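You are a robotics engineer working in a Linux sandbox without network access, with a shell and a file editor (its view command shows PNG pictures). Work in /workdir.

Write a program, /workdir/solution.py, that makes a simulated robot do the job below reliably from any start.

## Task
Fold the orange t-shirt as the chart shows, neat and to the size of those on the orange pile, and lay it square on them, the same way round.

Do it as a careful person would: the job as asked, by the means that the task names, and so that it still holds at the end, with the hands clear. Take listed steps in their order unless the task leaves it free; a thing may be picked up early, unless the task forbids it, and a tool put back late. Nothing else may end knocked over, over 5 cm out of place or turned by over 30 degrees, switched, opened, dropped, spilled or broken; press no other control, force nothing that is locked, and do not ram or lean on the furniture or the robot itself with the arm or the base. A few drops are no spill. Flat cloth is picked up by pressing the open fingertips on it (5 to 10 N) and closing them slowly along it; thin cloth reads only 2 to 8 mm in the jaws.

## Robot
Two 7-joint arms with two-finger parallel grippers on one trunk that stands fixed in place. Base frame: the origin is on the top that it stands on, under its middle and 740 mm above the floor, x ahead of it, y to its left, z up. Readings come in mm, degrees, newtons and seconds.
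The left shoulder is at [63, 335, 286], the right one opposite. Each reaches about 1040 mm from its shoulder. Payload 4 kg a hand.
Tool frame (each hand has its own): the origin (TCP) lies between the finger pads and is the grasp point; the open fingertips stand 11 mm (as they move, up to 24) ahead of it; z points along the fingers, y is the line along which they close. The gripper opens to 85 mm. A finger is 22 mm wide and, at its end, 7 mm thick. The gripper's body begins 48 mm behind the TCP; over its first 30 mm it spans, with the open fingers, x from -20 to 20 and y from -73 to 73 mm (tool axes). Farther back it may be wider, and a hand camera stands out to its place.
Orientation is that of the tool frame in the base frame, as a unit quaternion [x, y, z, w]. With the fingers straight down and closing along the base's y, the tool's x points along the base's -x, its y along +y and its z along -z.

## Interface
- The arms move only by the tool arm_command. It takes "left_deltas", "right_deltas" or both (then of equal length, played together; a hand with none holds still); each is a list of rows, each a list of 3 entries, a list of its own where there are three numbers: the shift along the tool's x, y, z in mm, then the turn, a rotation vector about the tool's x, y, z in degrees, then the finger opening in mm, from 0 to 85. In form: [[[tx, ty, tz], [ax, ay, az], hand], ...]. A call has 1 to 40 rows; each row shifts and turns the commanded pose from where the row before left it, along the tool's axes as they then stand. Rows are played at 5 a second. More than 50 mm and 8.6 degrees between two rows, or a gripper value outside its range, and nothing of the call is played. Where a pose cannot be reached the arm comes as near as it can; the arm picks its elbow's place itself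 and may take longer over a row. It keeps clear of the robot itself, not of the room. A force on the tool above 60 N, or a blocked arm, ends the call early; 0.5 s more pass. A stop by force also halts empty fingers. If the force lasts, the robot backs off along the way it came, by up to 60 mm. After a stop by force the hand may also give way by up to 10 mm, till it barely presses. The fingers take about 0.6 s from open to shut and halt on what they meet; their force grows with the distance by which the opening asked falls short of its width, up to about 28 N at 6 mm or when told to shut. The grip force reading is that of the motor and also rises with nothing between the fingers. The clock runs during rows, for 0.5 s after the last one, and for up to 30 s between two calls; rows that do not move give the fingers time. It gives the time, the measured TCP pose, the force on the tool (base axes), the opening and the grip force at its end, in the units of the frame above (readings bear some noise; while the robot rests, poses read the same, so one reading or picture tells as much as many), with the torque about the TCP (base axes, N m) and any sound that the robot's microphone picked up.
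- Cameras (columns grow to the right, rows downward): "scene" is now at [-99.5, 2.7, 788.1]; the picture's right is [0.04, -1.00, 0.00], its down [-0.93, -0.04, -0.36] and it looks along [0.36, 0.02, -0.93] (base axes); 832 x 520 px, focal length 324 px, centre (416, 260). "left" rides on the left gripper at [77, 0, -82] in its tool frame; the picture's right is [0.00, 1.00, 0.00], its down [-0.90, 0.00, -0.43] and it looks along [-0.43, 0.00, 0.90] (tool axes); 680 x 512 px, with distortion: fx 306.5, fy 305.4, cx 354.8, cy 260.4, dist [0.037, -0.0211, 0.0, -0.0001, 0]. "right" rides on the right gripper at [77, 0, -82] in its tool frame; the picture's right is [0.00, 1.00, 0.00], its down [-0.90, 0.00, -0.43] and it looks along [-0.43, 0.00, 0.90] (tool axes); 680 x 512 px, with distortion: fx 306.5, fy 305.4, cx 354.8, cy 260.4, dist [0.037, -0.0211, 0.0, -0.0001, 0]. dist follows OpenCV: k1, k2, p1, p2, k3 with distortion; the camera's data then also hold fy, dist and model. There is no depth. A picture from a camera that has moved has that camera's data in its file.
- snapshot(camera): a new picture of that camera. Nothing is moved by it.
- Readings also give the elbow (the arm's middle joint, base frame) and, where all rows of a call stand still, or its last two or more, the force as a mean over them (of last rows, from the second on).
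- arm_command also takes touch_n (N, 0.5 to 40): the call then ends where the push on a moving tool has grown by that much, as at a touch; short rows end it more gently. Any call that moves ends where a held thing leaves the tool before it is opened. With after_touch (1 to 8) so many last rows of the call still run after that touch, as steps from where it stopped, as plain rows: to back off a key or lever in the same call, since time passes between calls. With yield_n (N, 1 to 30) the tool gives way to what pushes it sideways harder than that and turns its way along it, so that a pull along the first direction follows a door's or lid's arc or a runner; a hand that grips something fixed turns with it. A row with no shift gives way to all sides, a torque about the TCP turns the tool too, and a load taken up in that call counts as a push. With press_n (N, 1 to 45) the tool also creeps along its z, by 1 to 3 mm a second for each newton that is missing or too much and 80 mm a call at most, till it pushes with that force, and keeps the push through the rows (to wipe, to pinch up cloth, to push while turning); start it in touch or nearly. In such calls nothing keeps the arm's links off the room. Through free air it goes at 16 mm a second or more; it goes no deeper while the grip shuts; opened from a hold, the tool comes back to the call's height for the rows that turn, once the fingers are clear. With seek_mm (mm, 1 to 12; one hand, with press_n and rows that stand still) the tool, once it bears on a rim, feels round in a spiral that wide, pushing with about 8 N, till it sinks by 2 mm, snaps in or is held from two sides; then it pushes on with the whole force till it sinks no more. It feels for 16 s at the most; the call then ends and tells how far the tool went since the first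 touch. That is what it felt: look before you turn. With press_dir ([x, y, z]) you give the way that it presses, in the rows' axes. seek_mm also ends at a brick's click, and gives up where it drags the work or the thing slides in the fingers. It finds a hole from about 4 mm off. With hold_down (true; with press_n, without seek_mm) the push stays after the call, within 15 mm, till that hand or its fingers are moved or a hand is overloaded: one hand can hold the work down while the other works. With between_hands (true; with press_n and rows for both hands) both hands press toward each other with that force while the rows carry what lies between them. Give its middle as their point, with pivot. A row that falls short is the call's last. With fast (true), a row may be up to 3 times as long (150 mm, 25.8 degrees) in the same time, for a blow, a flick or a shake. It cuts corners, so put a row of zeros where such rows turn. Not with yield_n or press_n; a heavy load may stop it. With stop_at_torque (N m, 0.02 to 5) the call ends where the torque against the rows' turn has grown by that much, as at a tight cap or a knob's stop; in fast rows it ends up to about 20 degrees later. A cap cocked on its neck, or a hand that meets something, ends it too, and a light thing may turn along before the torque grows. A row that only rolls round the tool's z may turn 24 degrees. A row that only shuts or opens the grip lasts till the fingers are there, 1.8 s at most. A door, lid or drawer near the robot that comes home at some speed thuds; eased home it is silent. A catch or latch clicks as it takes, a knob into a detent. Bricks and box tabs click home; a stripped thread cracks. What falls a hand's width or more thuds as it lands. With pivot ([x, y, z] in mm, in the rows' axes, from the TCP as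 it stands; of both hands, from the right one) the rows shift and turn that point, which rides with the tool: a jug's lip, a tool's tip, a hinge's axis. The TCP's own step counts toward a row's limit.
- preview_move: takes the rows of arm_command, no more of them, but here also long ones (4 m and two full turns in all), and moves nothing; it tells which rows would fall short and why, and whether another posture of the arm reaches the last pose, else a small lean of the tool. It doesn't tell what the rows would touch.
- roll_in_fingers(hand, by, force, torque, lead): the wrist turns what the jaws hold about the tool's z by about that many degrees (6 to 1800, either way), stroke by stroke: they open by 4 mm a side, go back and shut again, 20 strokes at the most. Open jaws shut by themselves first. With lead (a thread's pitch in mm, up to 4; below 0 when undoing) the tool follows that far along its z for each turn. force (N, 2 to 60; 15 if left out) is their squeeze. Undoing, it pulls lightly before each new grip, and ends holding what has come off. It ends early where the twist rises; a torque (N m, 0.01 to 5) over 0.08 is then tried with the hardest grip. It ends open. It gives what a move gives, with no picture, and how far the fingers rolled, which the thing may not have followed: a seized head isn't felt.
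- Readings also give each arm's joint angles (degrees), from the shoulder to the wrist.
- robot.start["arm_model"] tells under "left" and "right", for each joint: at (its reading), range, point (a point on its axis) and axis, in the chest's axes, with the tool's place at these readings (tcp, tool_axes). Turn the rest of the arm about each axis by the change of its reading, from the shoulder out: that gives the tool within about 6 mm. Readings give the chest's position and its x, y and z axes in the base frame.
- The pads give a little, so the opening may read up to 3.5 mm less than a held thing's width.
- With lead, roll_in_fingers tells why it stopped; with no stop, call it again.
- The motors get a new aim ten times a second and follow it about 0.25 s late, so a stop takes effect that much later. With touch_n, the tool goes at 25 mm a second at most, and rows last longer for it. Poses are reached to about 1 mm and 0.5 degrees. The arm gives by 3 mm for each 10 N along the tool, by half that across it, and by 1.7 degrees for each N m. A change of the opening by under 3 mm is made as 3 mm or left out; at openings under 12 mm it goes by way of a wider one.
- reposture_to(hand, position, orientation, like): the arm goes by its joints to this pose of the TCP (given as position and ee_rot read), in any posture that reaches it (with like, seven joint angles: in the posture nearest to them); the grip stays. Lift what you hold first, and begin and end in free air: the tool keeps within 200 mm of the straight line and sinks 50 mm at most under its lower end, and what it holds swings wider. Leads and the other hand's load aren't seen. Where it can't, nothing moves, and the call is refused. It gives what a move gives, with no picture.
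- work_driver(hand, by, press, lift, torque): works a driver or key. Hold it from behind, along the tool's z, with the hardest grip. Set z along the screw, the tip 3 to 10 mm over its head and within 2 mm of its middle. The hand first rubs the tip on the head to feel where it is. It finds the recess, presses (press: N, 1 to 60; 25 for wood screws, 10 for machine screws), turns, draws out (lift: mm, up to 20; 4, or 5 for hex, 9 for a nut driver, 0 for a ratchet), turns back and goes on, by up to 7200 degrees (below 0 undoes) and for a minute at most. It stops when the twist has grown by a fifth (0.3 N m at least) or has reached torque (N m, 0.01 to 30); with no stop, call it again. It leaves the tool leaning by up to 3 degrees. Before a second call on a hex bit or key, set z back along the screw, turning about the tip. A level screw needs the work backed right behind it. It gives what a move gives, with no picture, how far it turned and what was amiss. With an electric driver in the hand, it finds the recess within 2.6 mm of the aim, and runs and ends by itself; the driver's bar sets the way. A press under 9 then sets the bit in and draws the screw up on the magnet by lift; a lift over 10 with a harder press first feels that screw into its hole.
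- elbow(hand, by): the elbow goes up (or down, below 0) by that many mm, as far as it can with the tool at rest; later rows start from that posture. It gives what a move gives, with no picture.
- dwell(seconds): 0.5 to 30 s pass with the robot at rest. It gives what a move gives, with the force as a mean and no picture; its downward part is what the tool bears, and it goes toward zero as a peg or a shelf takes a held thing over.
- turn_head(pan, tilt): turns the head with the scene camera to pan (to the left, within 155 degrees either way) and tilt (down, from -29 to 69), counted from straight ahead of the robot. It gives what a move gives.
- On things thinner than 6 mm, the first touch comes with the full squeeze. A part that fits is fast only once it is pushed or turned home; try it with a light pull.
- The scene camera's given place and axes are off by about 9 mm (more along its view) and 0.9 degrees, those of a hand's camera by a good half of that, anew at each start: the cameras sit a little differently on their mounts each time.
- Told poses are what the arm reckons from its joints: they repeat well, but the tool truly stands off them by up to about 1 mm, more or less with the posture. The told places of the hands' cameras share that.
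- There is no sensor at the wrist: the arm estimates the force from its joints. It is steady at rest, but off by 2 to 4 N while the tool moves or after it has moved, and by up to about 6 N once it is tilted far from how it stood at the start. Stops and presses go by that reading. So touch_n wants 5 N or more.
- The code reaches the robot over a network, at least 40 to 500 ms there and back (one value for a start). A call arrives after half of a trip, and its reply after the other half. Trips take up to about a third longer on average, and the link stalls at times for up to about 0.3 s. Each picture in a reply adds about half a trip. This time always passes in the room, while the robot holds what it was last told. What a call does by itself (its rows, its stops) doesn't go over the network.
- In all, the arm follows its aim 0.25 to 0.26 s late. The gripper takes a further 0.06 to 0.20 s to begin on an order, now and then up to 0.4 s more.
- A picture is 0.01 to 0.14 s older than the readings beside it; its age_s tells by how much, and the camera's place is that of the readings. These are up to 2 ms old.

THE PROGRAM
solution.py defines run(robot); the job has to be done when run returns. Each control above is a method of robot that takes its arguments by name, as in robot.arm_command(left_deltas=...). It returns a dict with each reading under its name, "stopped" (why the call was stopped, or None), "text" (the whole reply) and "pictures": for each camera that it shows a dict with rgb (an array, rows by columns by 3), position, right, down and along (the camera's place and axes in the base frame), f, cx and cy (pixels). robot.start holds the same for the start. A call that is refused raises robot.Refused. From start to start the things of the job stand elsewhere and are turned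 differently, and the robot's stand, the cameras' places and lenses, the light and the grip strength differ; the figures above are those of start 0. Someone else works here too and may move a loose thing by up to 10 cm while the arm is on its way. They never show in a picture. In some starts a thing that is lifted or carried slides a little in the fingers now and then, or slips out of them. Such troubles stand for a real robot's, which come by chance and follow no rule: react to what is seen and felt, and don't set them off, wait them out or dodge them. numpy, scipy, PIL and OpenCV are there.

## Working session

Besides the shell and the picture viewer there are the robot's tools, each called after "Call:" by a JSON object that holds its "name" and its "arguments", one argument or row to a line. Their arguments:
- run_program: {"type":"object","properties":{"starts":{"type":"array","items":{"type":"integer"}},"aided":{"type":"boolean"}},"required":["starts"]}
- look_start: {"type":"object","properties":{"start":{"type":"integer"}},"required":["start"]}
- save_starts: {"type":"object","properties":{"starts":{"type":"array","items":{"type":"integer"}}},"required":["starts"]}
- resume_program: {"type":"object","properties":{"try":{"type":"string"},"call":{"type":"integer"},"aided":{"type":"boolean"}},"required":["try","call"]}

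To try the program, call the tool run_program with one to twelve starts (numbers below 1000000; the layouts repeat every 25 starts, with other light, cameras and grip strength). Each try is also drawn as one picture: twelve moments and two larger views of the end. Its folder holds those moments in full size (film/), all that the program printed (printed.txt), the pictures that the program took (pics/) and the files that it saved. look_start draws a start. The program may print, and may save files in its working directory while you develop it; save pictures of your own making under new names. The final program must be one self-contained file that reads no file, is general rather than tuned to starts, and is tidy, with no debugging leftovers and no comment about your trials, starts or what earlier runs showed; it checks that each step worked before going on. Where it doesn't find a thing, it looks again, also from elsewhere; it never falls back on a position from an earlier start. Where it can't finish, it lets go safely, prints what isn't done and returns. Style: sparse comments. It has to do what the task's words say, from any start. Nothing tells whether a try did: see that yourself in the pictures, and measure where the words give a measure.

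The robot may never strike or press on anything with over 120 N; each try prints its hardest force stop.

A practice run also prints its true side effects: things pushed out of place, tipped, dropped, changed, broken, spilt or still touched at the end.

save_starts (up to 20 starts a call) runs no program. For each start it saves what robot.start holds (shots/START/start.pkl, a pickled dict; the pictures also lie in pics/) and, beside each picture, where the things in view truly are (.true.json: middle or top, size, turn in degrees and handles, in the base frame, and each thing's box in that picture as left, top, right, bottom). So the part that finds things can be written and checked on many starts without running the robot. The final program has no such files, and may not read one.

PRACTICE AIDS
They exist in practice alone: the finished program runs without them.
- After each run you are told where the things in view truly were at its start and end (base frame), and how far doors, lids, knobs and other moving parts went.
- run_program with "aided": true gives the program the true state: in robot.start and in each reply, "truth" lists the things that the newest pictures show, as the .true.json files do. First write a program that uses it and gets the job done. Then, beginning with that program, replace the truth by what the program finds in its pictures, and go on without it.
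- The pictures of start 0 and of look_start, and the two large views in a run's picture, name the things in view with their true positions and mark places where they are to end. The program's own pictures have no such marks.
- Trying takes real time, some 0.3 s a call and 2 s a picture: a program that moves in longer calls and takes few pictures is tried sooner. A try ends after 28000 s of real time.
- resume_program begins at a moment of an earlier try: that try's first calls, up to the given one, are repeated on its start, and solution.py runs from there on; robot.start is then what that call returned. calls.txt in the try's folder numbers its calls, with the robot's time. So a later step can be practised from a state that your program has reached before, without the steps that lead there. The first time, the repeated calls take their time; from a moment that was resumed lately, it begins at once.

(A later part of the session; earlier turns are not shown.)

View /workdir/pics/chart.png

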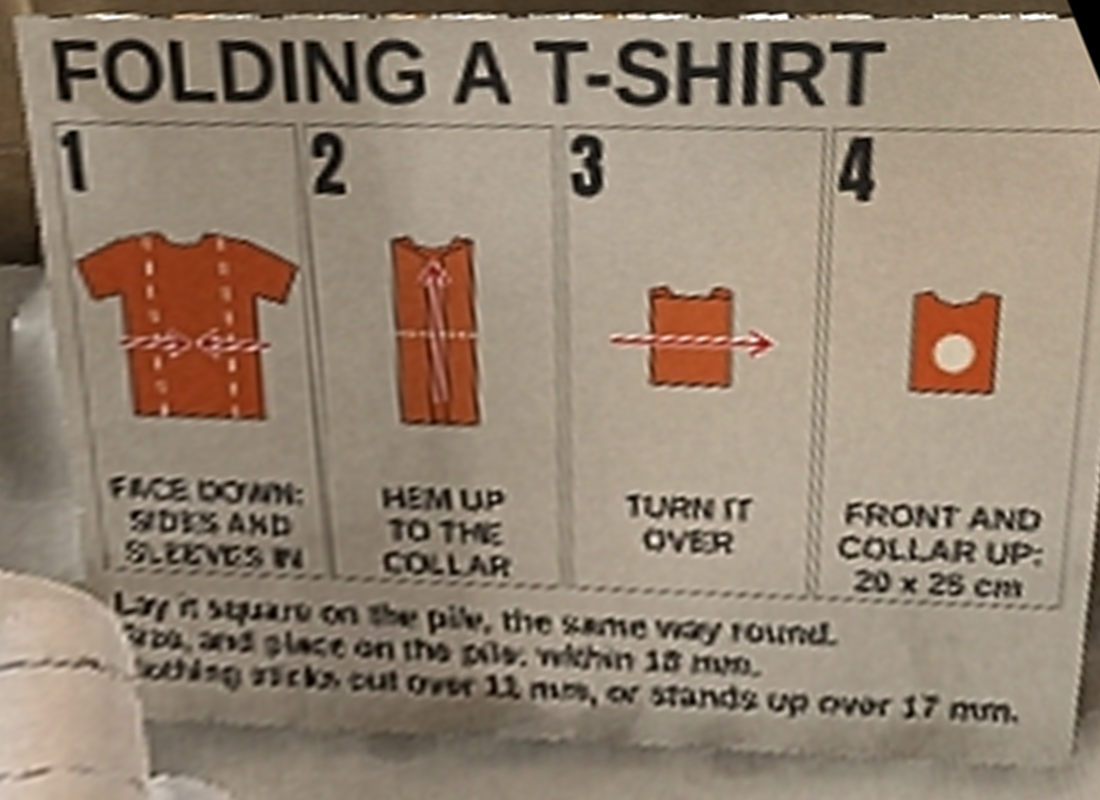

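View /workdir/pics/m18.png

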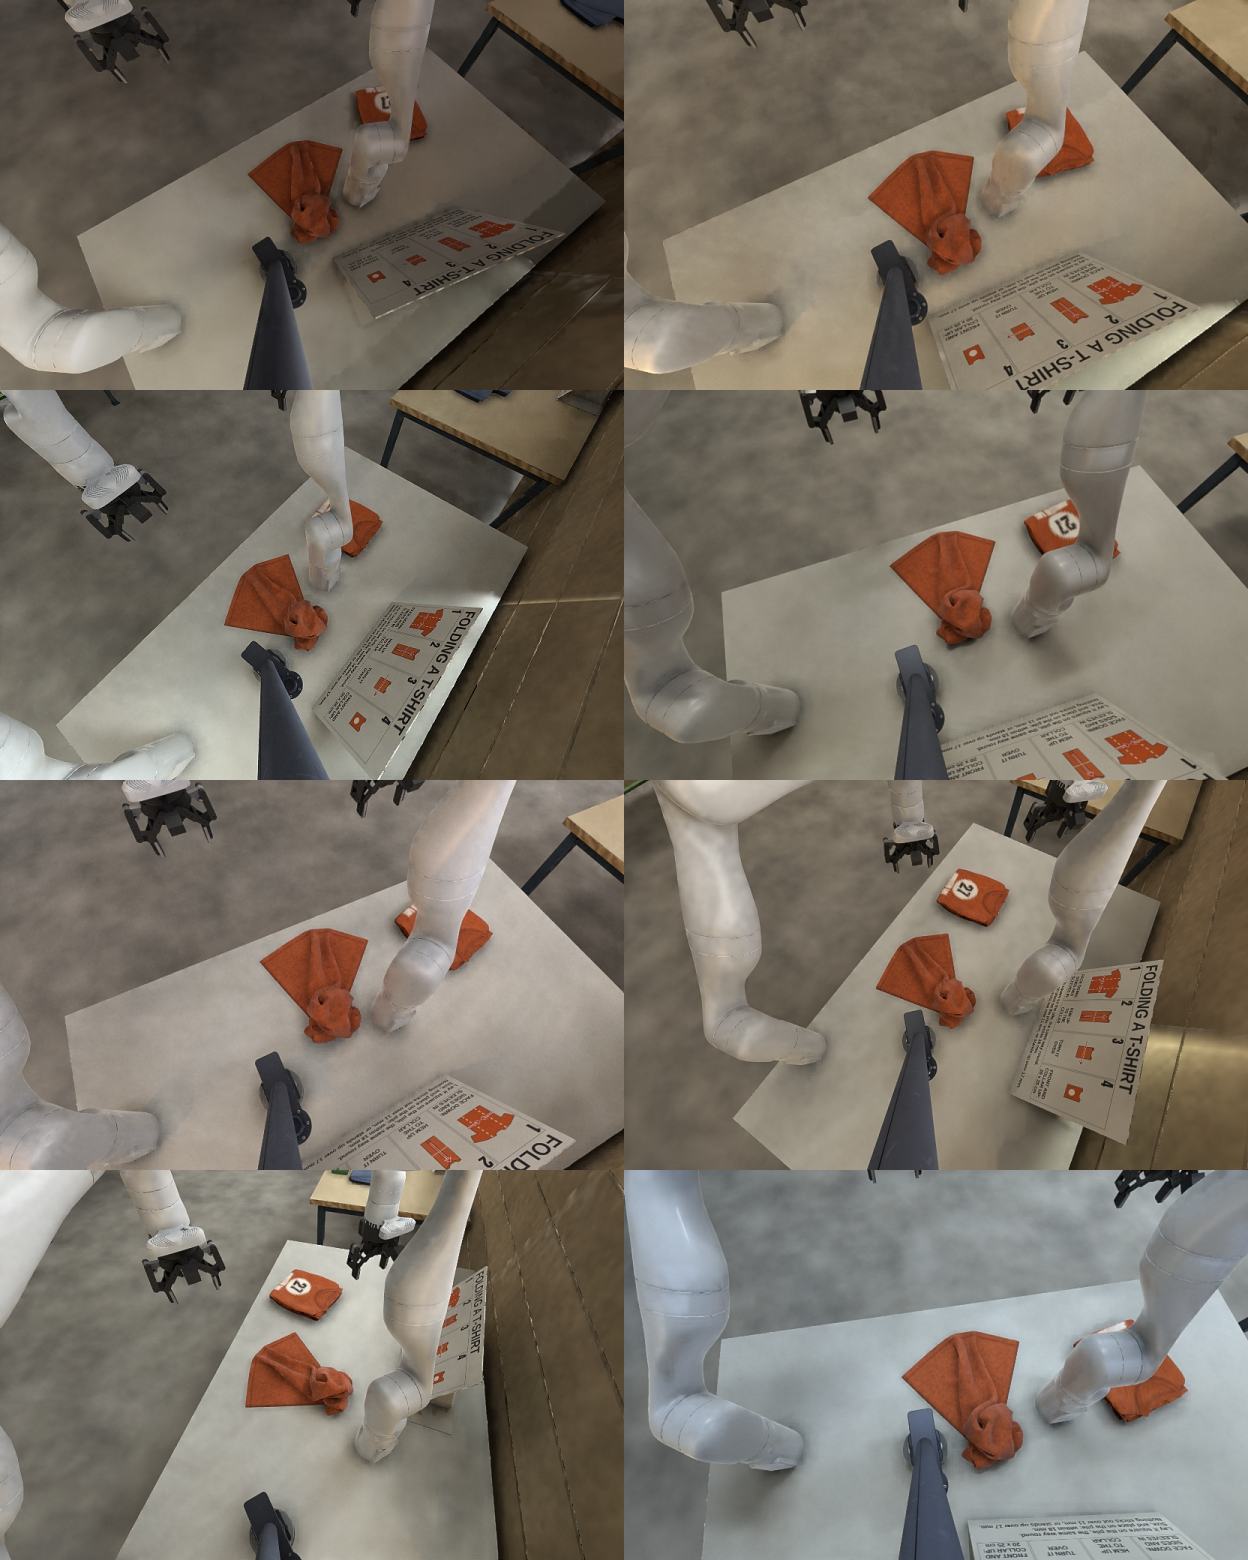

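```bash
cd /workdir; mkdir -p dev; cat > dev/util.py <<'EOF'
import numpy as np, cv2, pickle, json
def project(p,P):
    d=np.asarray(P,float)-np.array(p['position'])
    x=d@np.array(p['right']);y=d@np.array(p['down']);z=d@np.array(p['along'])
    ok=z>1
    z=np.where(ok,z,1)
    x=x/z;y=y/z
    if 'dist' in p:
        k=p['dist'];r2=x*x+y*y
        ok&=r2<3
        s=1+k[0]*r2+k[1]*r2*r2+k[4]*r2**3
        x,y=x*s+2*k[2]*x*y+k[3]*(r2+2*x*x),y*s+k[2]*(r2+2*y*y)+2*k[3]*x*y
    u=p['cx']+p['f']*x; v=p['cy']+p.get('fy',p['f'])*y
    return np.where(ok,u,-1e4),np.where(ok,v,-1e4)
def ortho(p,x0,x1,y0,y1,res,z=0):
    xs=np.arange(x1,x0,-res);ys=np.arange(y1,y0,-res)
    X,Y=np.meshgrid(xs,ys,indexing='ij')
    u,v=project(p,np.stack([X,Y,np.full_like(X,z)],-1))
    return cv2.remap(np.ascontiguousarray(p['rgb']),u.astype(np.float32),v.astype(np.float32),cv2.INTER_LINEAR)
def load(png):
    p=json.load(open(png[:-4]+'.json'));p['rgb']=cv2.imread(png)[...,::-1].copy();return p
EOF
cat > dev/maps.py <<'EOF'
from util import *
ims=[]
for i in range(25):
    s=pickle.load(open(f'../shots/{i}/start.pkl','rb'))
    im=ortho(s['pictures']['scene'],-700.,1000.,-1100.,900.,5.)[...,::-1].copy()
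    f=lambda x,y:(int((900-y)/5),int((1000-x)/5))
    for y in (330,-330): cv2.circle(im,f(60,y),10,(255,0,0),2)
    cv2.circle(im,f(0,0),10,(0,255,0),2)
    cv2.putText(im,str(i),(5,25),0,.8,(0,255,255),2)
    ims.append(im)
cv2.imwrite('../pics/maps.png',np.vstack([np.hstack(ims[i:i+5]) for i in range(0,25,5)]))
EOF
cd dev; python3 maps.py
```

```text
(no output)
```

View /workdir/pics/maps.png

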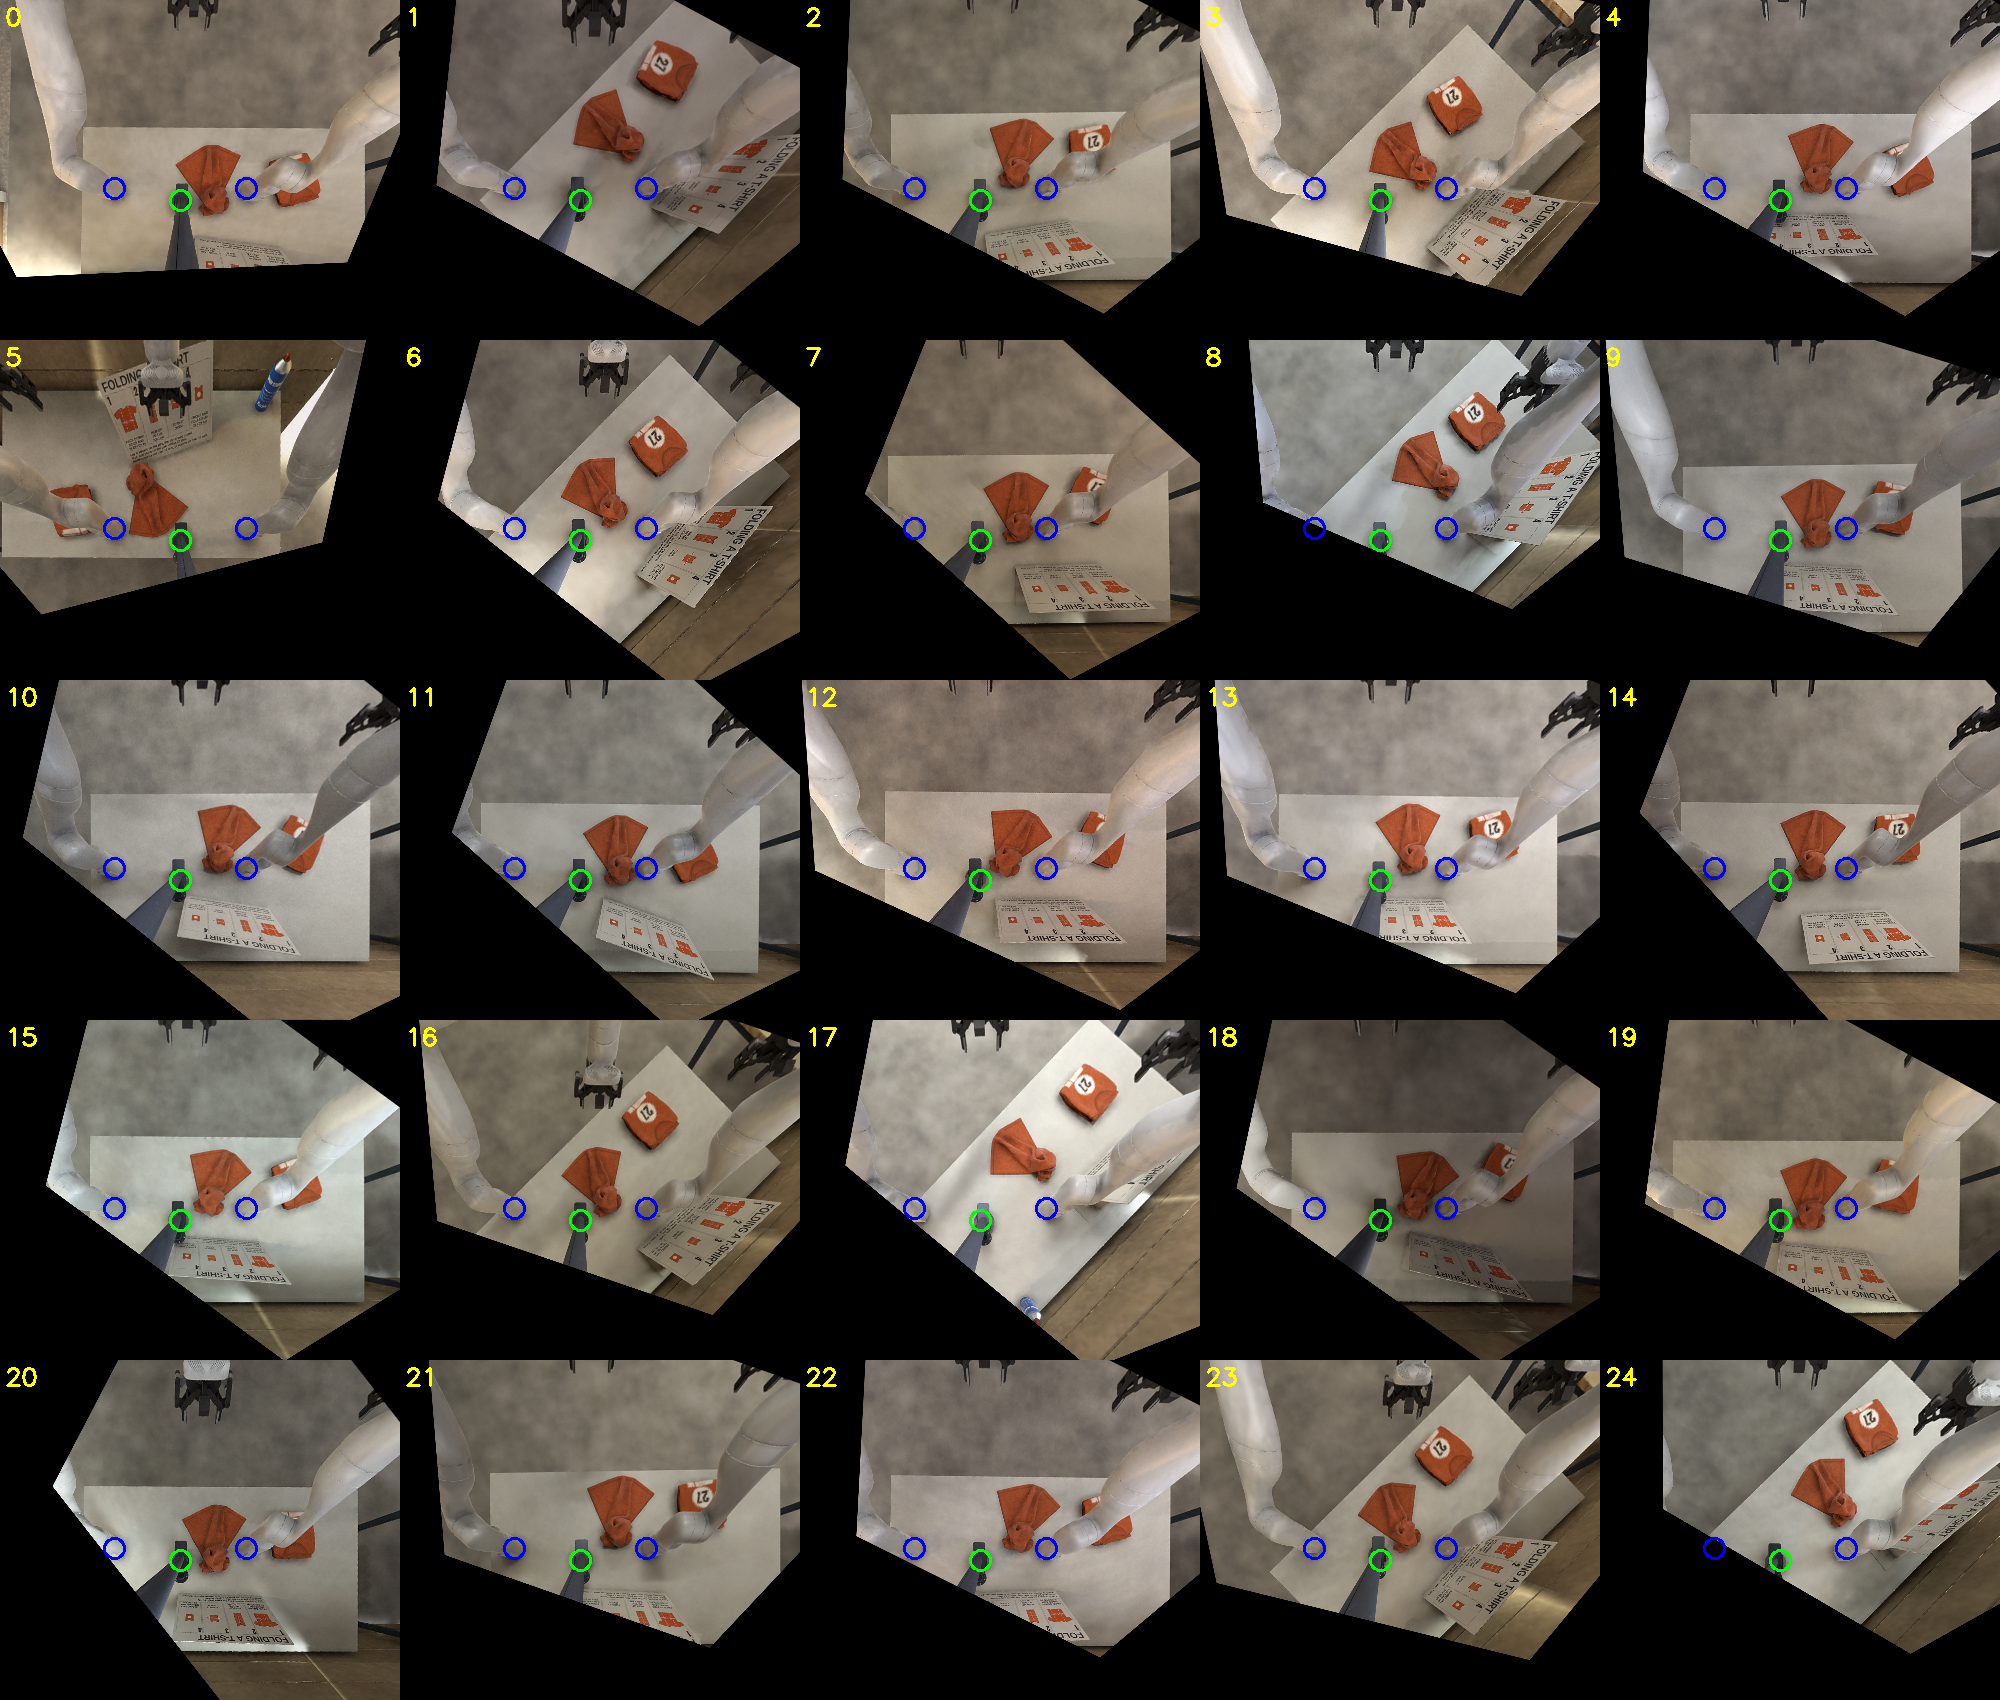

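```bash
cd /workdir; cat > dev/lib0.py <<'EOF'
import numpy as np, cv2, time, json, pickle
from scipy.spatial.transform import Rotation as Rot, Slerp
H=('left','right')
def V(*a): return np.array(a,float)
def unit(v):
    v=np.asarray(v,float); return v/np.linalg.norm(v)
def down(yaw=0,lean=None,tilt=0):
    R=Rot.from_euler('z',yaw,degrees=True)*Rot.from_quat([0,1,0,0])
    if tilt:
        d=unit([lean[0],lean[1],0])
        R=Rot.from_rotvec(np.cross([0,0,-1],d)*np.radians(tilt))*R
    return R
class Bot:
    def __init__(s,robot):
        s.r=robot; s.last=robot.start; s.w={h:robot.start[h+'_gripper_width'] for h in H}
        for h in H:
            s.w[h]=0 if s.w[h]<12 else min(85,s.w[h])
        s.t0=time.time()
    def pose(s,h): return np.array(s.last[h+'_position'],float),Rot.from_quat(s.last[h+'_ee_rot'])
    def show(s,tag=''):
        l=s.last
        print(tag,'t=%.1f real=%.0f'%(l['time'],time.time()-s.t0),l['stopped'],' | '.join(f"{l[h+'_position']} F{l[h+'_ft_force']} w{l[h+'_gripper_width']} g{l[h+'_finger_force']}" for h in H),flush=True)
    def play(s,paths,tag='',**kw):
        n=max(len(p) for p in paths.values())
        for i in range(0,n,40):
            a={}
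            for h,path in paths.items():
                path=list(path)+[path[-1]]*(n-len(path))
                p,R=s.pose(h); rows=[]
                for q,Q,w in path[i:i+40]:
                    rows.append([R.inv().apply(q-p).tolist(),np.degrees((R.inv()*Q).as_rotvec()).tolist(),float(w)])
                    p,R=q,Q; s.w[h]=w
                a[h+'_deltas']=rows
            s.last=s.r.arm_command(**a,**kw)
            s.show(tag)
            if s.last['stopped']: print(s.last['text']); break
        return s.last
    def plan(s,goals,step=35,turn=7):
        paths={h:[] for h in goals}
        cur={h:(*s.pose(h),s.w[h]) for h in goals}
        for k in range(max(len(g) for g in goals.values())):
            seg={}
            n=1
            for h,g in goals.items():
                e=g[min(k,len(g)-1)]
                q=np.array(e[0],float); Q=e[1] if len(e)>1 and e[1] is not None else cur[h][1]; w=e[2] if len(e)>2 else cur[h][2]
                seg[h]=(q,Q,w)
                n=max(n,np.linalg.norm(q-cur[h][0])/step,np.degrees((cur[h][1].inv()*Q).magnitude())/turn)
            n=int(np.ceil(n))
            for h,(q,Q,w) in seg.items():
                p,R,w0=cur[h]; rv=(R.inv()*Q).as_rotvec()
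                for i in range(1,n+1): paths[h].append((p+(q-p)*i/n,R*Rot.from_rotvec(rv*i/n),w))
                cur[h]=seg[h]
        return paths
    def go(s,goals,step=35,turn=7,tag='go',**kw): return s.play(s.plan(goals,step,turn),tag,**kw)
    def pinch(s,hands,n=7,force=7):
        a={h+'_deltas':[[[0,0,0],[0,0,0],float(w)] for w in [s.w[h]]*3+list(np.linspace(s.w[h],0,n+1)[1:])+[0,0]] for h in hands}
        s.last=s.r.arm_command(**a,press_n=force)
        for h in hands: s.w[h]=0
        s.show('pinch')
    def grip(s,hands,w):
        s.last=s.r.arm_command(**{h+'_deltas':[[[0,0,0],[0,0,0],float(w)]] for h in hands})
        for h in hands: s.w[h]=w
        s.show('grip')
    def shirt(s):
        t=s.last.get('truth') or []
        if isinstance(t,dict): t=t.get('things',t)
        for x in t:
            if x['name']=='orange t-shirt': return x
EOF
cat > dev/e1.py <<'EOF'
def run(robot):
    b=Bot(robot)
    t=b.shirt(); print(t)
    c=np.array(t['own_corners']); A,B=c[0],c[1]; mid=np.array(t['centre'])
    gA=A+unit(mid-A)*30; gB=B+unit(mid-B)*30
    gA[2]=gB[2]=0
    yaw=np.degrees(np.arctan2(*(A-B)[[1,0]]))-90
    R=down(yaw)
    r=b.go({'left':[(gA+[0,0,200],R,40)],'right':[(gB+[0,0,200],R,40)]})
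    print(r['text']); print(list(r['pictures']), list(r))
    b.go({'left':[(gA+[0,0,26],R,40)],'right':[(gB+[0,0,26],R,40)]})
    b.pinch(H)
    print(b.last['text'])
    b.go({'left':[(gA+[0,0,300],R,0)],'right':[(gB+[0,0,300],R,0)]})
    b.go({'left':[(gA+[100,100,560],R,0)],'right':[(gB+[100,100,560],R,0)]})
    b.last=robot.turn_head(pan=-10,tilt=50); b.show()
    r=robot.snapshot(camera='scene'); print(r['text'],r.get('truth'))
EOF
cat dev/lib0.py dev/e1.py > solution.py
```

```text
(no output)
```

Call:
{"name": "run_program", "arguments": {
  "starts": [1],
  "aided": true
}}

```text
start 1: the program ran to its end; ended at 20 s after 7 calls; force stops 0; side effects: race tee is still touched; picture: runs/004_start1/film.png
truly, at the start (base frame, mm): orange t-shirt middle [284.0, -190.0, 23.0], its own corners (two of the hem, then the upper outer ends) [[253.0, 26.0, 2.0], [509.0, -178.0, 2.0], [267.0, -296.0, 1.0], [194.0, -254.0, 1.0]], the middle of its top edge [271.0, -256.0, 34.0], 38% lying open; folded orange t-shirt middle [573.0, -408.0, 31.0], turned 156.0 degrees; folded orange t-shirt middle [579.0, -411.0, 10.0], turned 153.0 degrees; folding chart middle [47.0, -558.0, 133.0], turned 138.0 degrees
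truly, at the end (base frame, mm): orange t-shirt middle [420.0, -23.0, 241.0], its own corners (two of the hem, then the upper outer ends) [[338.0, 93.0, 473.0], [564.0, -105.0, 448.0], [544.0, -156.0, 86.0], [271.0, 82.0, 124.0]], the middle of its top edge [398.0, -9.0, 28.0], 18% lying open
0001, 1.0, 0.0], [0.0, 0.0, 1.0]]
head pan, tilt: [-28.3, 68.8]
[] ['stopped', 'text', 'time', 'left_position', 'left_ee_rot', 'left_ft_force', 'left_wrist_torque', 'left_gripper_width', 'left_finger_force', 'left_joint angles', 'left_elbow', 'right_position', 'right_ee_rot', 'right_ft_force', 'right_wrist_torque', 'right_gripper_width', 'right_finger_force', 'right_joint angles', 'right_elbow', "left joints allow a turn about the tool's z of", "right joints allow a turn about the tool's z of", 'chest position', 'chest axes', 'head pan, tilt', 'truth', 'pictures']
go t=4.5 real=10 None [256.4, -3.9, 26.1] F[1.6, 0.1, 0.6] w40.9 g0.1 | [478.6, -180.1, 26.0] F[-0.7, -0.9, 1.2] w39.9 g0.1
pinch t=13.6 real=76 None [258.0, -6.0, 26.0] F[2.0, -0.6, 6.9] w2.6 g5.5 | [478.6, -179.1, 26.1] F[-2.1, -0.7, 6.9] w2.3 g44.6
time: 13.6
left_position: [258.0, -6.0, 26.0]
left_ee_rot: [-0.433, 0.901, -0.002, -0.001]
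left_ft_force: [2.0, -0.6, 6.9]
left_mean force: [1.75, -0.94, 6.92]
left_wrist_torque: [-0.12, 0.1, 0.0]
left_gripper_width: 2.6
left_finger_force: 5.5
left_joint angles: [62.5, 37.3, 4.6, 117.8, -7.0, 24.9, 76.2]
left_elbow: [183.0, 106.0, 620.1]
right_position: [478.6, -179.1, 26.1]
right_ee_rot: [-0.434, 0.901, 0.003, 0.0]
right_ft_force: [-2.1, -0.7, 6.9]
right_mean force: [-2.27, -0.62, 6.8]
right_wrist_torque: [0.35, 0.11, -0.13]
right_gripper_width: 2.3
right_finger_force: 44.6
right_joint angles: [30.7, 41.9, 16.8, 107.0, -20.7, 34.1, -129.2]
right_elbow: [306.0, -190.1, 598.0]
left joints allow a turn about the tool's z of: [170.0, -310.0]
right joints allow a turn about the tool's z of: [70.0, -360.0]
chest position: [-0.1, 0.1, 286.0]
chest axes: [[1.0, 0.0, 0.0002], [0.0, 1.0, 0.0], [-0.0002, 0.0, 1.0]]
head pan, tilt: [-28.3, 68.8]
go t=16.0 real=90 None [256.8, -3.2, 297.7] F[-0.3, 1.4, -1.5] w2.6 g4.6 | [478.6, -179.1, 296.7] F[-0.2, -0.7, -0.6] w2.3 g44.7
go t=18.4 real=102 None [334.4, 74.9, 501.1] F[0.8, 0.2, -2.7] w2.6 g5.1 | [543.7, -113.7, 473.3] F[-1.4, -0.6, -0.4] w2.3 g45.1
 t=19.8 real=107 None [334.1, 74.7, 500.8] F[0.7, 0.1, -2.6] w2.6 g4.9 | [543.7, -113.8, 473.2] F[-1.3, -0.6, -0.5] w2.3 g44.7
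taken [{'name': 'orange t-shirt', 'centre': [420.0, -24.0, 241.0], 'corners': [[291.0, 96.0, 227.0], [257.0, 47.0, 121.0], [540.0, -193.0, 88.0], [564.0, -79.0, 447.0]], 'top_z': 487.0, 'own_corners': [[338.0, 93.0, 473.0], [564.0, -105.0, 448.0], [544.0, -161.0, 86.0], [267.0, 80.0, 125.0]], 'lies_open': 0.18, 'neck': [399.0, -9.0, 28.0]}]
```

```bash
cd /workdir/runs/004_start1; ls . film pics; cat calls.txt | cut -c1-300; head -30 printed.txt | cut -c1-400
```

```text
.:
calls.txt
film
film.png
pics
printed.txt
solution.py

film:
00_0s.png
01_0s.png
02_14s.png
03_14s.png
04_14s.png
05_20s.png
06_20s.png
07_20s.png
08_20s.png
09_20s.png
10_20s.png
11_20s.png

pics:
000_left.json
000_left.png
000_right.json
000_right.png
000_scene.json
000_scene.png
009_scene.json
009_scene.png
1 2.8 s arm_command
2 4.5 s arm_command
3 13.6 s arm_command
4 16.0 s arm_command
5 18.4 s arm_command
6 19.8 s turn_head
7 19.9 s snapshot
{'name': 'orange t-shirt', 'centre': [284.0, -190.0, 23.0], 'corners': [[253.0, 26.0, 2.0], [166.0, -252.0, 28.0], [290.0, -302.0, 12.0], [468.0, -60.0, 3.0]], 'top_z': 104.0, 'own_corners': [[253.0, 26.0, 2.0], [509.0, -178.0, 2.0], [267.0, -296.0, 1.0], [194.0, -254.0, 1.0]], 'lies_open': 0.38, 'neck': [271.0, -256.0, 34.0]}
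go t=2.8 real=3 None [257.0, -2.8, 199.5] F[0.8, -1.2, 1.3] w40.9 g0.0 | [478.9, -178.8, 199.9] F[-0.8, -2.3, 0.7] w39.9 g0.0
time: 2.8
left_position: [257.0, -2.8, 199.5]
left_ee_rot: [-0.434, 0.901, -0.002, 0.002]
left_ft_force: [0.8, -1.2, 1.3]
left_wrist_torque: [0.12, 0.07, 0.0]
left_gripper_width: 40.9
left_finger_force: 0.0
left_joint angles: [65.4, 17.4, 7.8, 107.3, -2.6, 55.3, 72.1]
left_elbow: [118.0, 217.2, 687.0]
right_position: [478.9, -178.8, 199.9]
right_ee_rot: [-0.434, 0.901, 0.0, 0.0]
right_ft_force: [-0.8, -2.3, 0.7]
right_wrist_torque: [0.56, -0.02, -0.07]
right_gripper_width: 39.9
right_finger_force: 0.0
right_joint angles: [35.8, 25.1, 23.2, 96.7, -11.1, 60.4, -137.6]
right_elbow: [210.0, -229.1, 665.9]
left joints allow a turn about the tool's z of: [180.0, -290.0]
right joints allow a turn about the tool's z of: [60.0, -360.0]
chest position: [-0.1, 0.1, 286.0]
chest axes: [[1.0, 0.0001, 0.0], [-0.0001, 1.0, 0.0], [0.0, 0.0, 1.0]]
head pan, tilt: [-28.3, 68.8]
[] ['stopped', 'text', 'time', 'left_position', 'left_ee_rot', 'left_ft_force', 'left_wrist_torque', 'left_gripper_width', 'left_finger_force', 'left_joint angles', 'left_elbow', 'right_position', 'right_ee_rot', 'right_ft_force', 'right_wrist_torque', 'right_gripper_width', 'right_finger_force', 'right_joint angles', 'right_elbow', "left joints allow a turn about the tool's z of", "right joints a
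go t=4.5 real=10 None [256.4, -3.9, 26.1] F[1.6, 0.1, 0.6] w40.9 g0.1 | [478.6, -180.1, 26.0] F[-0.7, -0.9, 1.2] w39.9 g0.1
pinch t=13.6 real=76 None [258.0, -6.0, 26.0] F[2.0, -0.6, 6.9] w2.6 g5.5 | [478.6, -179.1, 26.1] F[-2.1, -0.7, 6.9] w2.3 g44.6
time: 13.6
left_position: [258.0, -6.0, 26.0]
left_ee_rot: [-0.433, 0.901, -0.002, -0.001]
```

View /workdir/runs/004_start1/film.png

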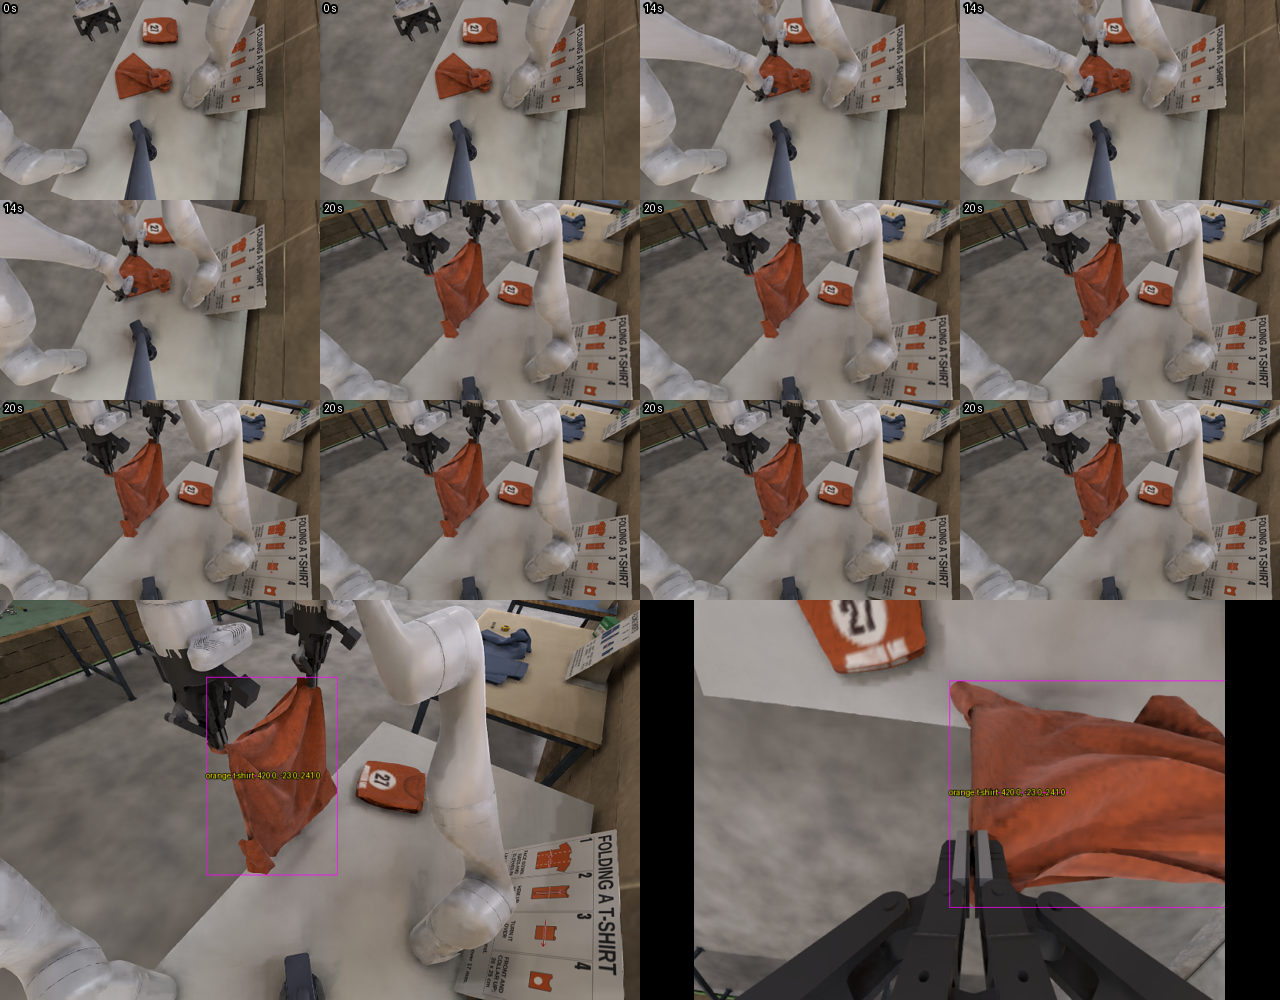

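```bash
cd /workdir; python3 -c "
import cv2,numpy as np
a=cv2.imread('runs/004_start1/pics/009_scene.png')[40:360,230:600]
b=cv2.imread('shots/1/pics/000_scene.png')[20:340,240:610]
cv2.imwrite('pics/t.png',cv2.resize(np.hstack([a,b]),None,fx=2.2,fy=2.2,interpolation=cv2.INTER_CUBIC))"; ls runs runs/003* 2>/dev/null | head
```

```text
runs:
002_start1
004_start1
```

View /workdir/pics/t.png

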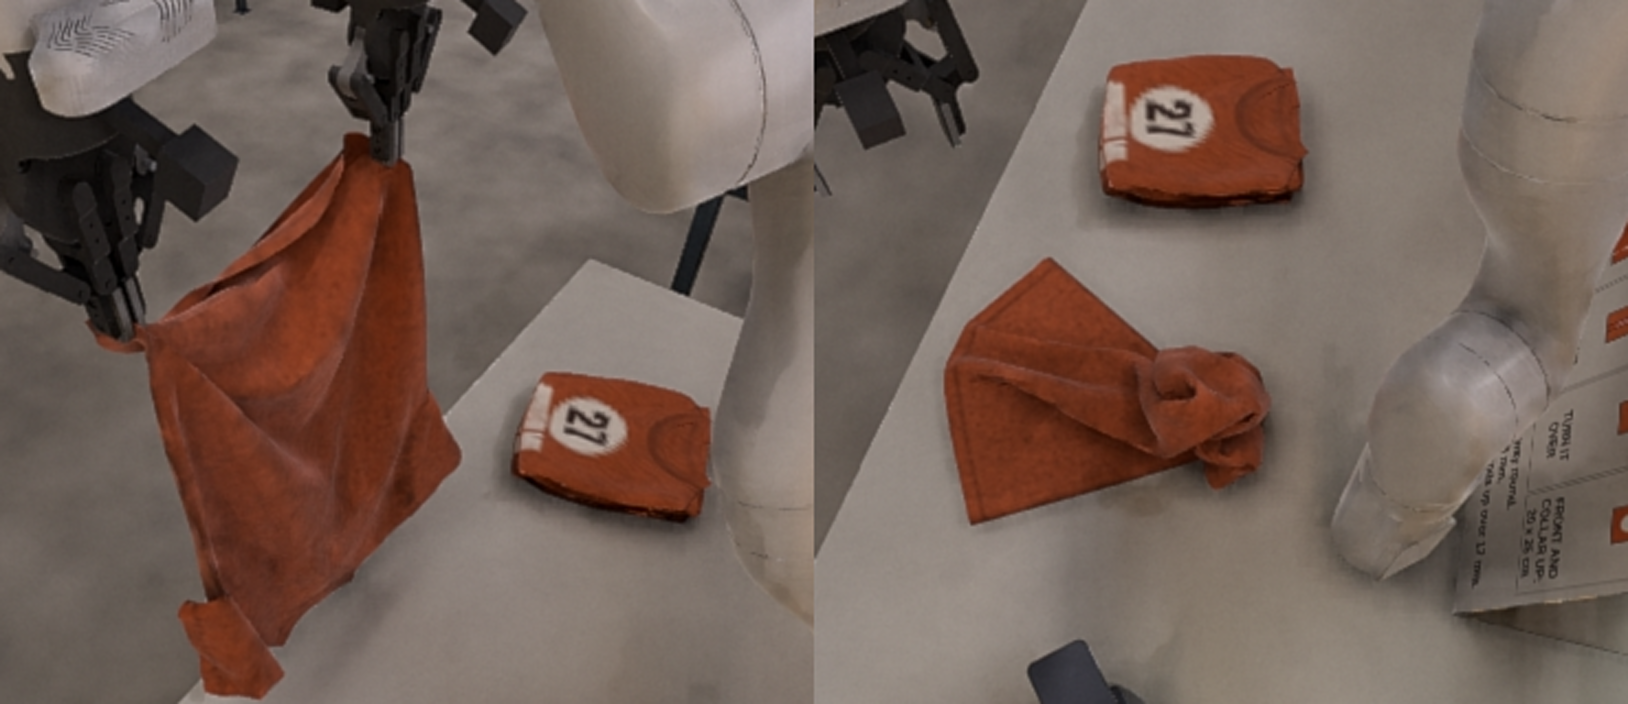

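```bash
cd /workdir; which gcc g++ cc clang; python3 -c "import numba" ; python3 -c "import mujoco"; python3 -c "import matplotlib"; pip list 2>/dev/null | head -30; free -g
cat > dev/e2.py <<'EOF'
def prev(b,h,pts):
    p,R=b.pose(h); rows=[]
    for q,Q in pts:
        q=np.array(q,float)
        rows.append([R.inv().apply(q-p).tolist(),np.degrees((R.inv()*Q).as_rotvec()).tolist(),40.]); p,R=q,Q
    t=time.time()
    r=b.r.preview_move(**{h+'_deltas':rows})
    print(h,pts[-1][0],'%.1f'%(time.time()-t),{k:v for k,v in r.items() if k not in('truth','pictures')})
def run(robot):
    b=Bot(robot)
    b.go({'left':[((420,200,300),down(60),40)],'right':[((420,-330,300),down(90),40)]})
    b.go({'left':[((350,100,300),down(170),40)],'right':[((350,-330,300),down(180),40)]})
    robot.snapshot(camera='left'); robot.snapshot(camera='right')
    b.go({'left':[((350,100,300),down(180,(-1,0),30),40)],'right':[((250,-560,250),down(150),40)]})
    robot.snapshot(camera='left'); robot.snapshot(camera='right')
    b.go({'left':[((350,300,300),down(180),40)],'right':[((350,-330,300),down(180),40)]})
    b.last=robot.turn_head(pan=0,tilt=69); robot.snapshot(camera='scene')
    for q in [(300,-330),(280,-330),(250,-330),(200,-100),(150,0),(100,0),(60,-100),(0,-120)]:
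        yaw=180+np.degrees(np.arctan2(q[1]+330,q[0]-60))
        prev(b,'right',[((300,-150,200),down(200)),((*q,200),down(yaw)),((*q,25),down(yaw))])
    for q,t in [((250,-330),15),((200,-330),20),((150,-330),30),((100,-240),30)]:
        l=(60-q[0],-330-q[1])
        yaw=180+np.degrees(np.arctan2(q[1]+330,q[0]-60))
        prev(b,'right',[((300,-330,200),down(180)),((*q,25),down(yaw,l,t))])
    for q,t in [((250,-330),0),((250,-450),20),((250,-550),40)]:
        prev(b,'left',[((400,0,200),down(120)),((*q,45),down(110,(0,-1),t))])
EOF
cat dev/lib0.py dev/e2.py > solution.py
```

```text
               total        used        free      shared  buff/cache   available
Mem:               3           0           3           0           0           3
Swap:              0           0           0
which: no gcc in (/usr/local/sbin:/usr/local/bin:/usr/sbin:/usr/bin:/sbin:/bin)
which: no g++ in (/usr/local/sbin:/usr/local/bin:/usr/sbin:/usr/bin:/sbin:/bin)
which: no cc in (/usr/local/sbin:/usr/local/bin:/usr/sbin:/usr/bin:/sbin:/bin)
which: no clang in (/usr/local/sbin:/usr/local/bin:/usr/sbin:/usr/bin:/sbin:/bin)
Traceback (most recent call last):
  File "<string>", line 1, in <module>
    import numba
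ModuleNotFoundError: No module named 'numba'
Traceback (most recent call last):
  File "<string>", line 1, in <module>
    import matplotlib
ModuleNotFoundError: No module named 'matplotlib'
```

Call:
{"name": "run_program", "arguments": {
  "starts": [0],
  "aided": true
}}

```text
start 0: the program ran to its end; ended at 17 s after 25 calls; force stops 0; side effects: none; picture: runs/005_start0/film.png
truly, at the start (base frame, mm): orange t-shirt middle [66.0, -145.0, 23.0], its own corners (two of the hem, then the upper outer ends) [[191.0, 34.0, 2.0], [239.0, -290.0, 2.0], [-18.0, -210.0, 1.0], [-43.0, -130.0, 1.0]], the middle of its top edge [12.0, -184.0, 34.0], 38% lying open; folded orange t-shirt middle [114.0, -535.0, 31.0], turned 108.0 degrees; folded orange t-shirt middle [116.0, -544.0, 10.0], turned 105.0 degrees
truly, at the end (base frame, mm): orange t-shirt middle [66.0, -145.0, 23.0], its own corners (two of the hem, then the upper outer ends) [[191.0, 34.0, 2.0], [239.0, -290.0, 2.0], [-18.0, -210.0, 1.0], [-43.0, -130.0, 1.0]], the middle of its top edge [12.0, -184.0, 34.0], 38% lying open; folded orange t-shirt middle [114.0, -535.0, 31.0], turned 108.0 degrees; folded orange t-shirt middle [116.0, -544.0, 10.0], turned 105.0 degrees
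oes with the tool turned by [-11.0, 11.0, 0.0] degrees about the base axes)'}
right (200, -100, 25) 0.2 {'stopped': None, 'text': 'every row is in reach', 'every row is in reach': ''}
right (150, 0, 25) 0.3 {'stopped': None, 'text': 'every row is in reach', 'every row is in reach': ''}
right (100, 0, 25) 1.0 {'stopped': None, 'text': "right hand would fall short: row 3 (row 3: the arm would meet the robot's body; short by 4.0 mm and 0.0 degrees; no clear posture reaches the last pose from here; it does with the tool turned by [2.0, 15.0, 0.0] degrees about the base axes)", 'right hand would fall short': "row 3 (row 3: the arm would meet the robot's body; short by 4.0 mm and 0.0 degrees; no clear posture reaches the last pose from here; it does with the tool turned by [2.0, 15.0, 0.0] degrees about the base axes)"}
right (60, -100, 25) 0.2 {'stopped': None, 'text': 'every row is in reach', 'every row is in reach': ''}
right (0, -120, 25) 0.8 {'stopped': None, 'text': 'right hand would fall short: row 3 (row 3: joint 4 at its end (1 is at the shoulder); short by 41.0 mm and 0.0 degrees; no clear posture reaches the last pose from here; it does with the tool turned by [-4.0, 14.0, 0.0] degrees about the base axes)', 'right hand would fall short': 'row 3 (row 3: joint 4 at its end (1 is at the shoulder); short by 41.0 mm and 0.0 degrees; no clear posture reaches the last pose from here; it does with the tool turned by [-4.0, 14.0, 0.0] degrees about the base axes)'}
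right (250, -330, 25) 0.2 {'stopped': None, 'text': 'every row is in reach', 'every row is in reach': ''}
right (200, -330, 25) 0.2 {'stopped': None, 'text': 'every row is in reach', 'every row is in reach': ''}
right (150, -330, 25) 0.2 {'stopped': None, 'text': 'every row is in reach', 'every row is in reach': ''}
right (100, -240, 25) 0.2 {'stopped': None, 'text': 'every row is in reach', 'every row is in reach': ''}
left (250, -330, 45) 0.7 {'stopped': None, 'text': 'left hand would fall short: row 2 (row 2: the arm would meet the other arm; short by 55.0 mm and 1.0 degrees; another posture of the arm reaches the last pose)', 'left hand would fall short': 'row 2 (row 2: the arm would meet the other arm; short by 55.0 mm and 1.0 degrees; another posture of the arm reaches the last pose)'}
left (250, -450, 45) 0.7 {'stopped': None, 'text': 'every row is in reach', 'every row is in reach': ''}
left (250, -550, 45) 0.2 {'stopped': None, 'text': 'every row is in reach', 'every row is in reach': ''}
```

```bash
cd /workdir; python3 -c "import mujoco; print(mujoco.__version__)"; head -9 runs/005_start0/printed.txt | cut -c1-420; ls runs/005_start0/pics/*.png; python3 -c "
import cv2,numpy as np,glob
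f=sorted(glob.glob('runs/005_start0/pics/*.png'))[3:7]
ims=[cv2.imread(x) for x in f]
cv2.imwrite('pics/t.png',np.vstack([np.hstack(ims[:2]),np.hstack(ims[2:])]))"
```

```text
3.10.0
go t=3.4 real=3 None [419.9, 199.7, 299.6] F[1.5, 0.4, -1.0] w40.4 g0.0 | [419.4, -329.3, 300.9] F[1.0, 0.2, 0.4] w40.0 g0.0
go t=7.2 real=5 None [349.7, 100.1, 300.2] F[1.4, -0.2, 0.6] w40.4 g0.0 | [350.1, -330.1, 298.8] F[0.5, 1.3, 1.5] w40.4 g0.0
go t=10.5 real=10 None [350.5, 100.0, 300.6] F[2.3, 1.9, 0.7] w40.4 g0.1 | [249.9, -558.6, 249.6] F[1.3, 1.8, 1.8] w40.0 g0.1
go t=14.0 real=15 None [349.1, 299.8, 299.0] F[1.2, 0.3, -1.8] w40.4 g0.1 | [349.8, -331.1, 299.5] F[0.9, 1.3, 0.5] w40.0 g0.1
right (300, -330, 25) 0.2 {'stopped': None, 'text': 'every row is in reach', 'every row is in reach': ''}
right (280, -330, 25) 0.7 {'stopped': None, 'text': 'right hand would fall short: row 3 (row 3: joint 4 at its end (1 is at the shoulder); short by 23.0 mm and 0.0 degrees; no clear posture reaches the last pose from here; it does with the tool turned by [15.0, 0.0, 0.0] degrees about the base axes)', 'right hand would fall short': 'row 3 (row 3: joint 4 at its end (1 is at the shoulder); short by 23.0 mm and 0.0 deg
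right (250, -330, 25) 0.6 {'stopped': None, 'text': 'right hand would fall short: row 3 (row 3: joint 4 at its end (1 is at the shoulder); short by 96.0 mm and 0.0 degrees; no clear posture reaches the last pose from here; it does with the tool turned by [-11.0, 11.0, 0.0] degrees about the base axes)', 'right hand would fall short': 'row 3 (row 3: joint 4 at its end (1 is at the shoulder); short by 96.0 mm and 0.0 d
right (200, -100, 25) 0.2 {'stopped': None, 'text': 'every row is in reach', 'every row is in reach': ''}
right (150, 0, 25) 0.3 {'stopped': None, 'text': 'every row is in reach', 'every row is in reach': ''}
runs/005_start0/pics/000_left.png
runs/005_start0/pics/000_right.png
runs/005_start0/pics/000_scene.png
runs/005_start0/pics/004_left.png
runs/005_start0/pics/005_right.png
runs/005_start0/pics/007_left.png
runs/005_start0/pics/008_right.png
runs/005_start0/pics/012_scene.png
```

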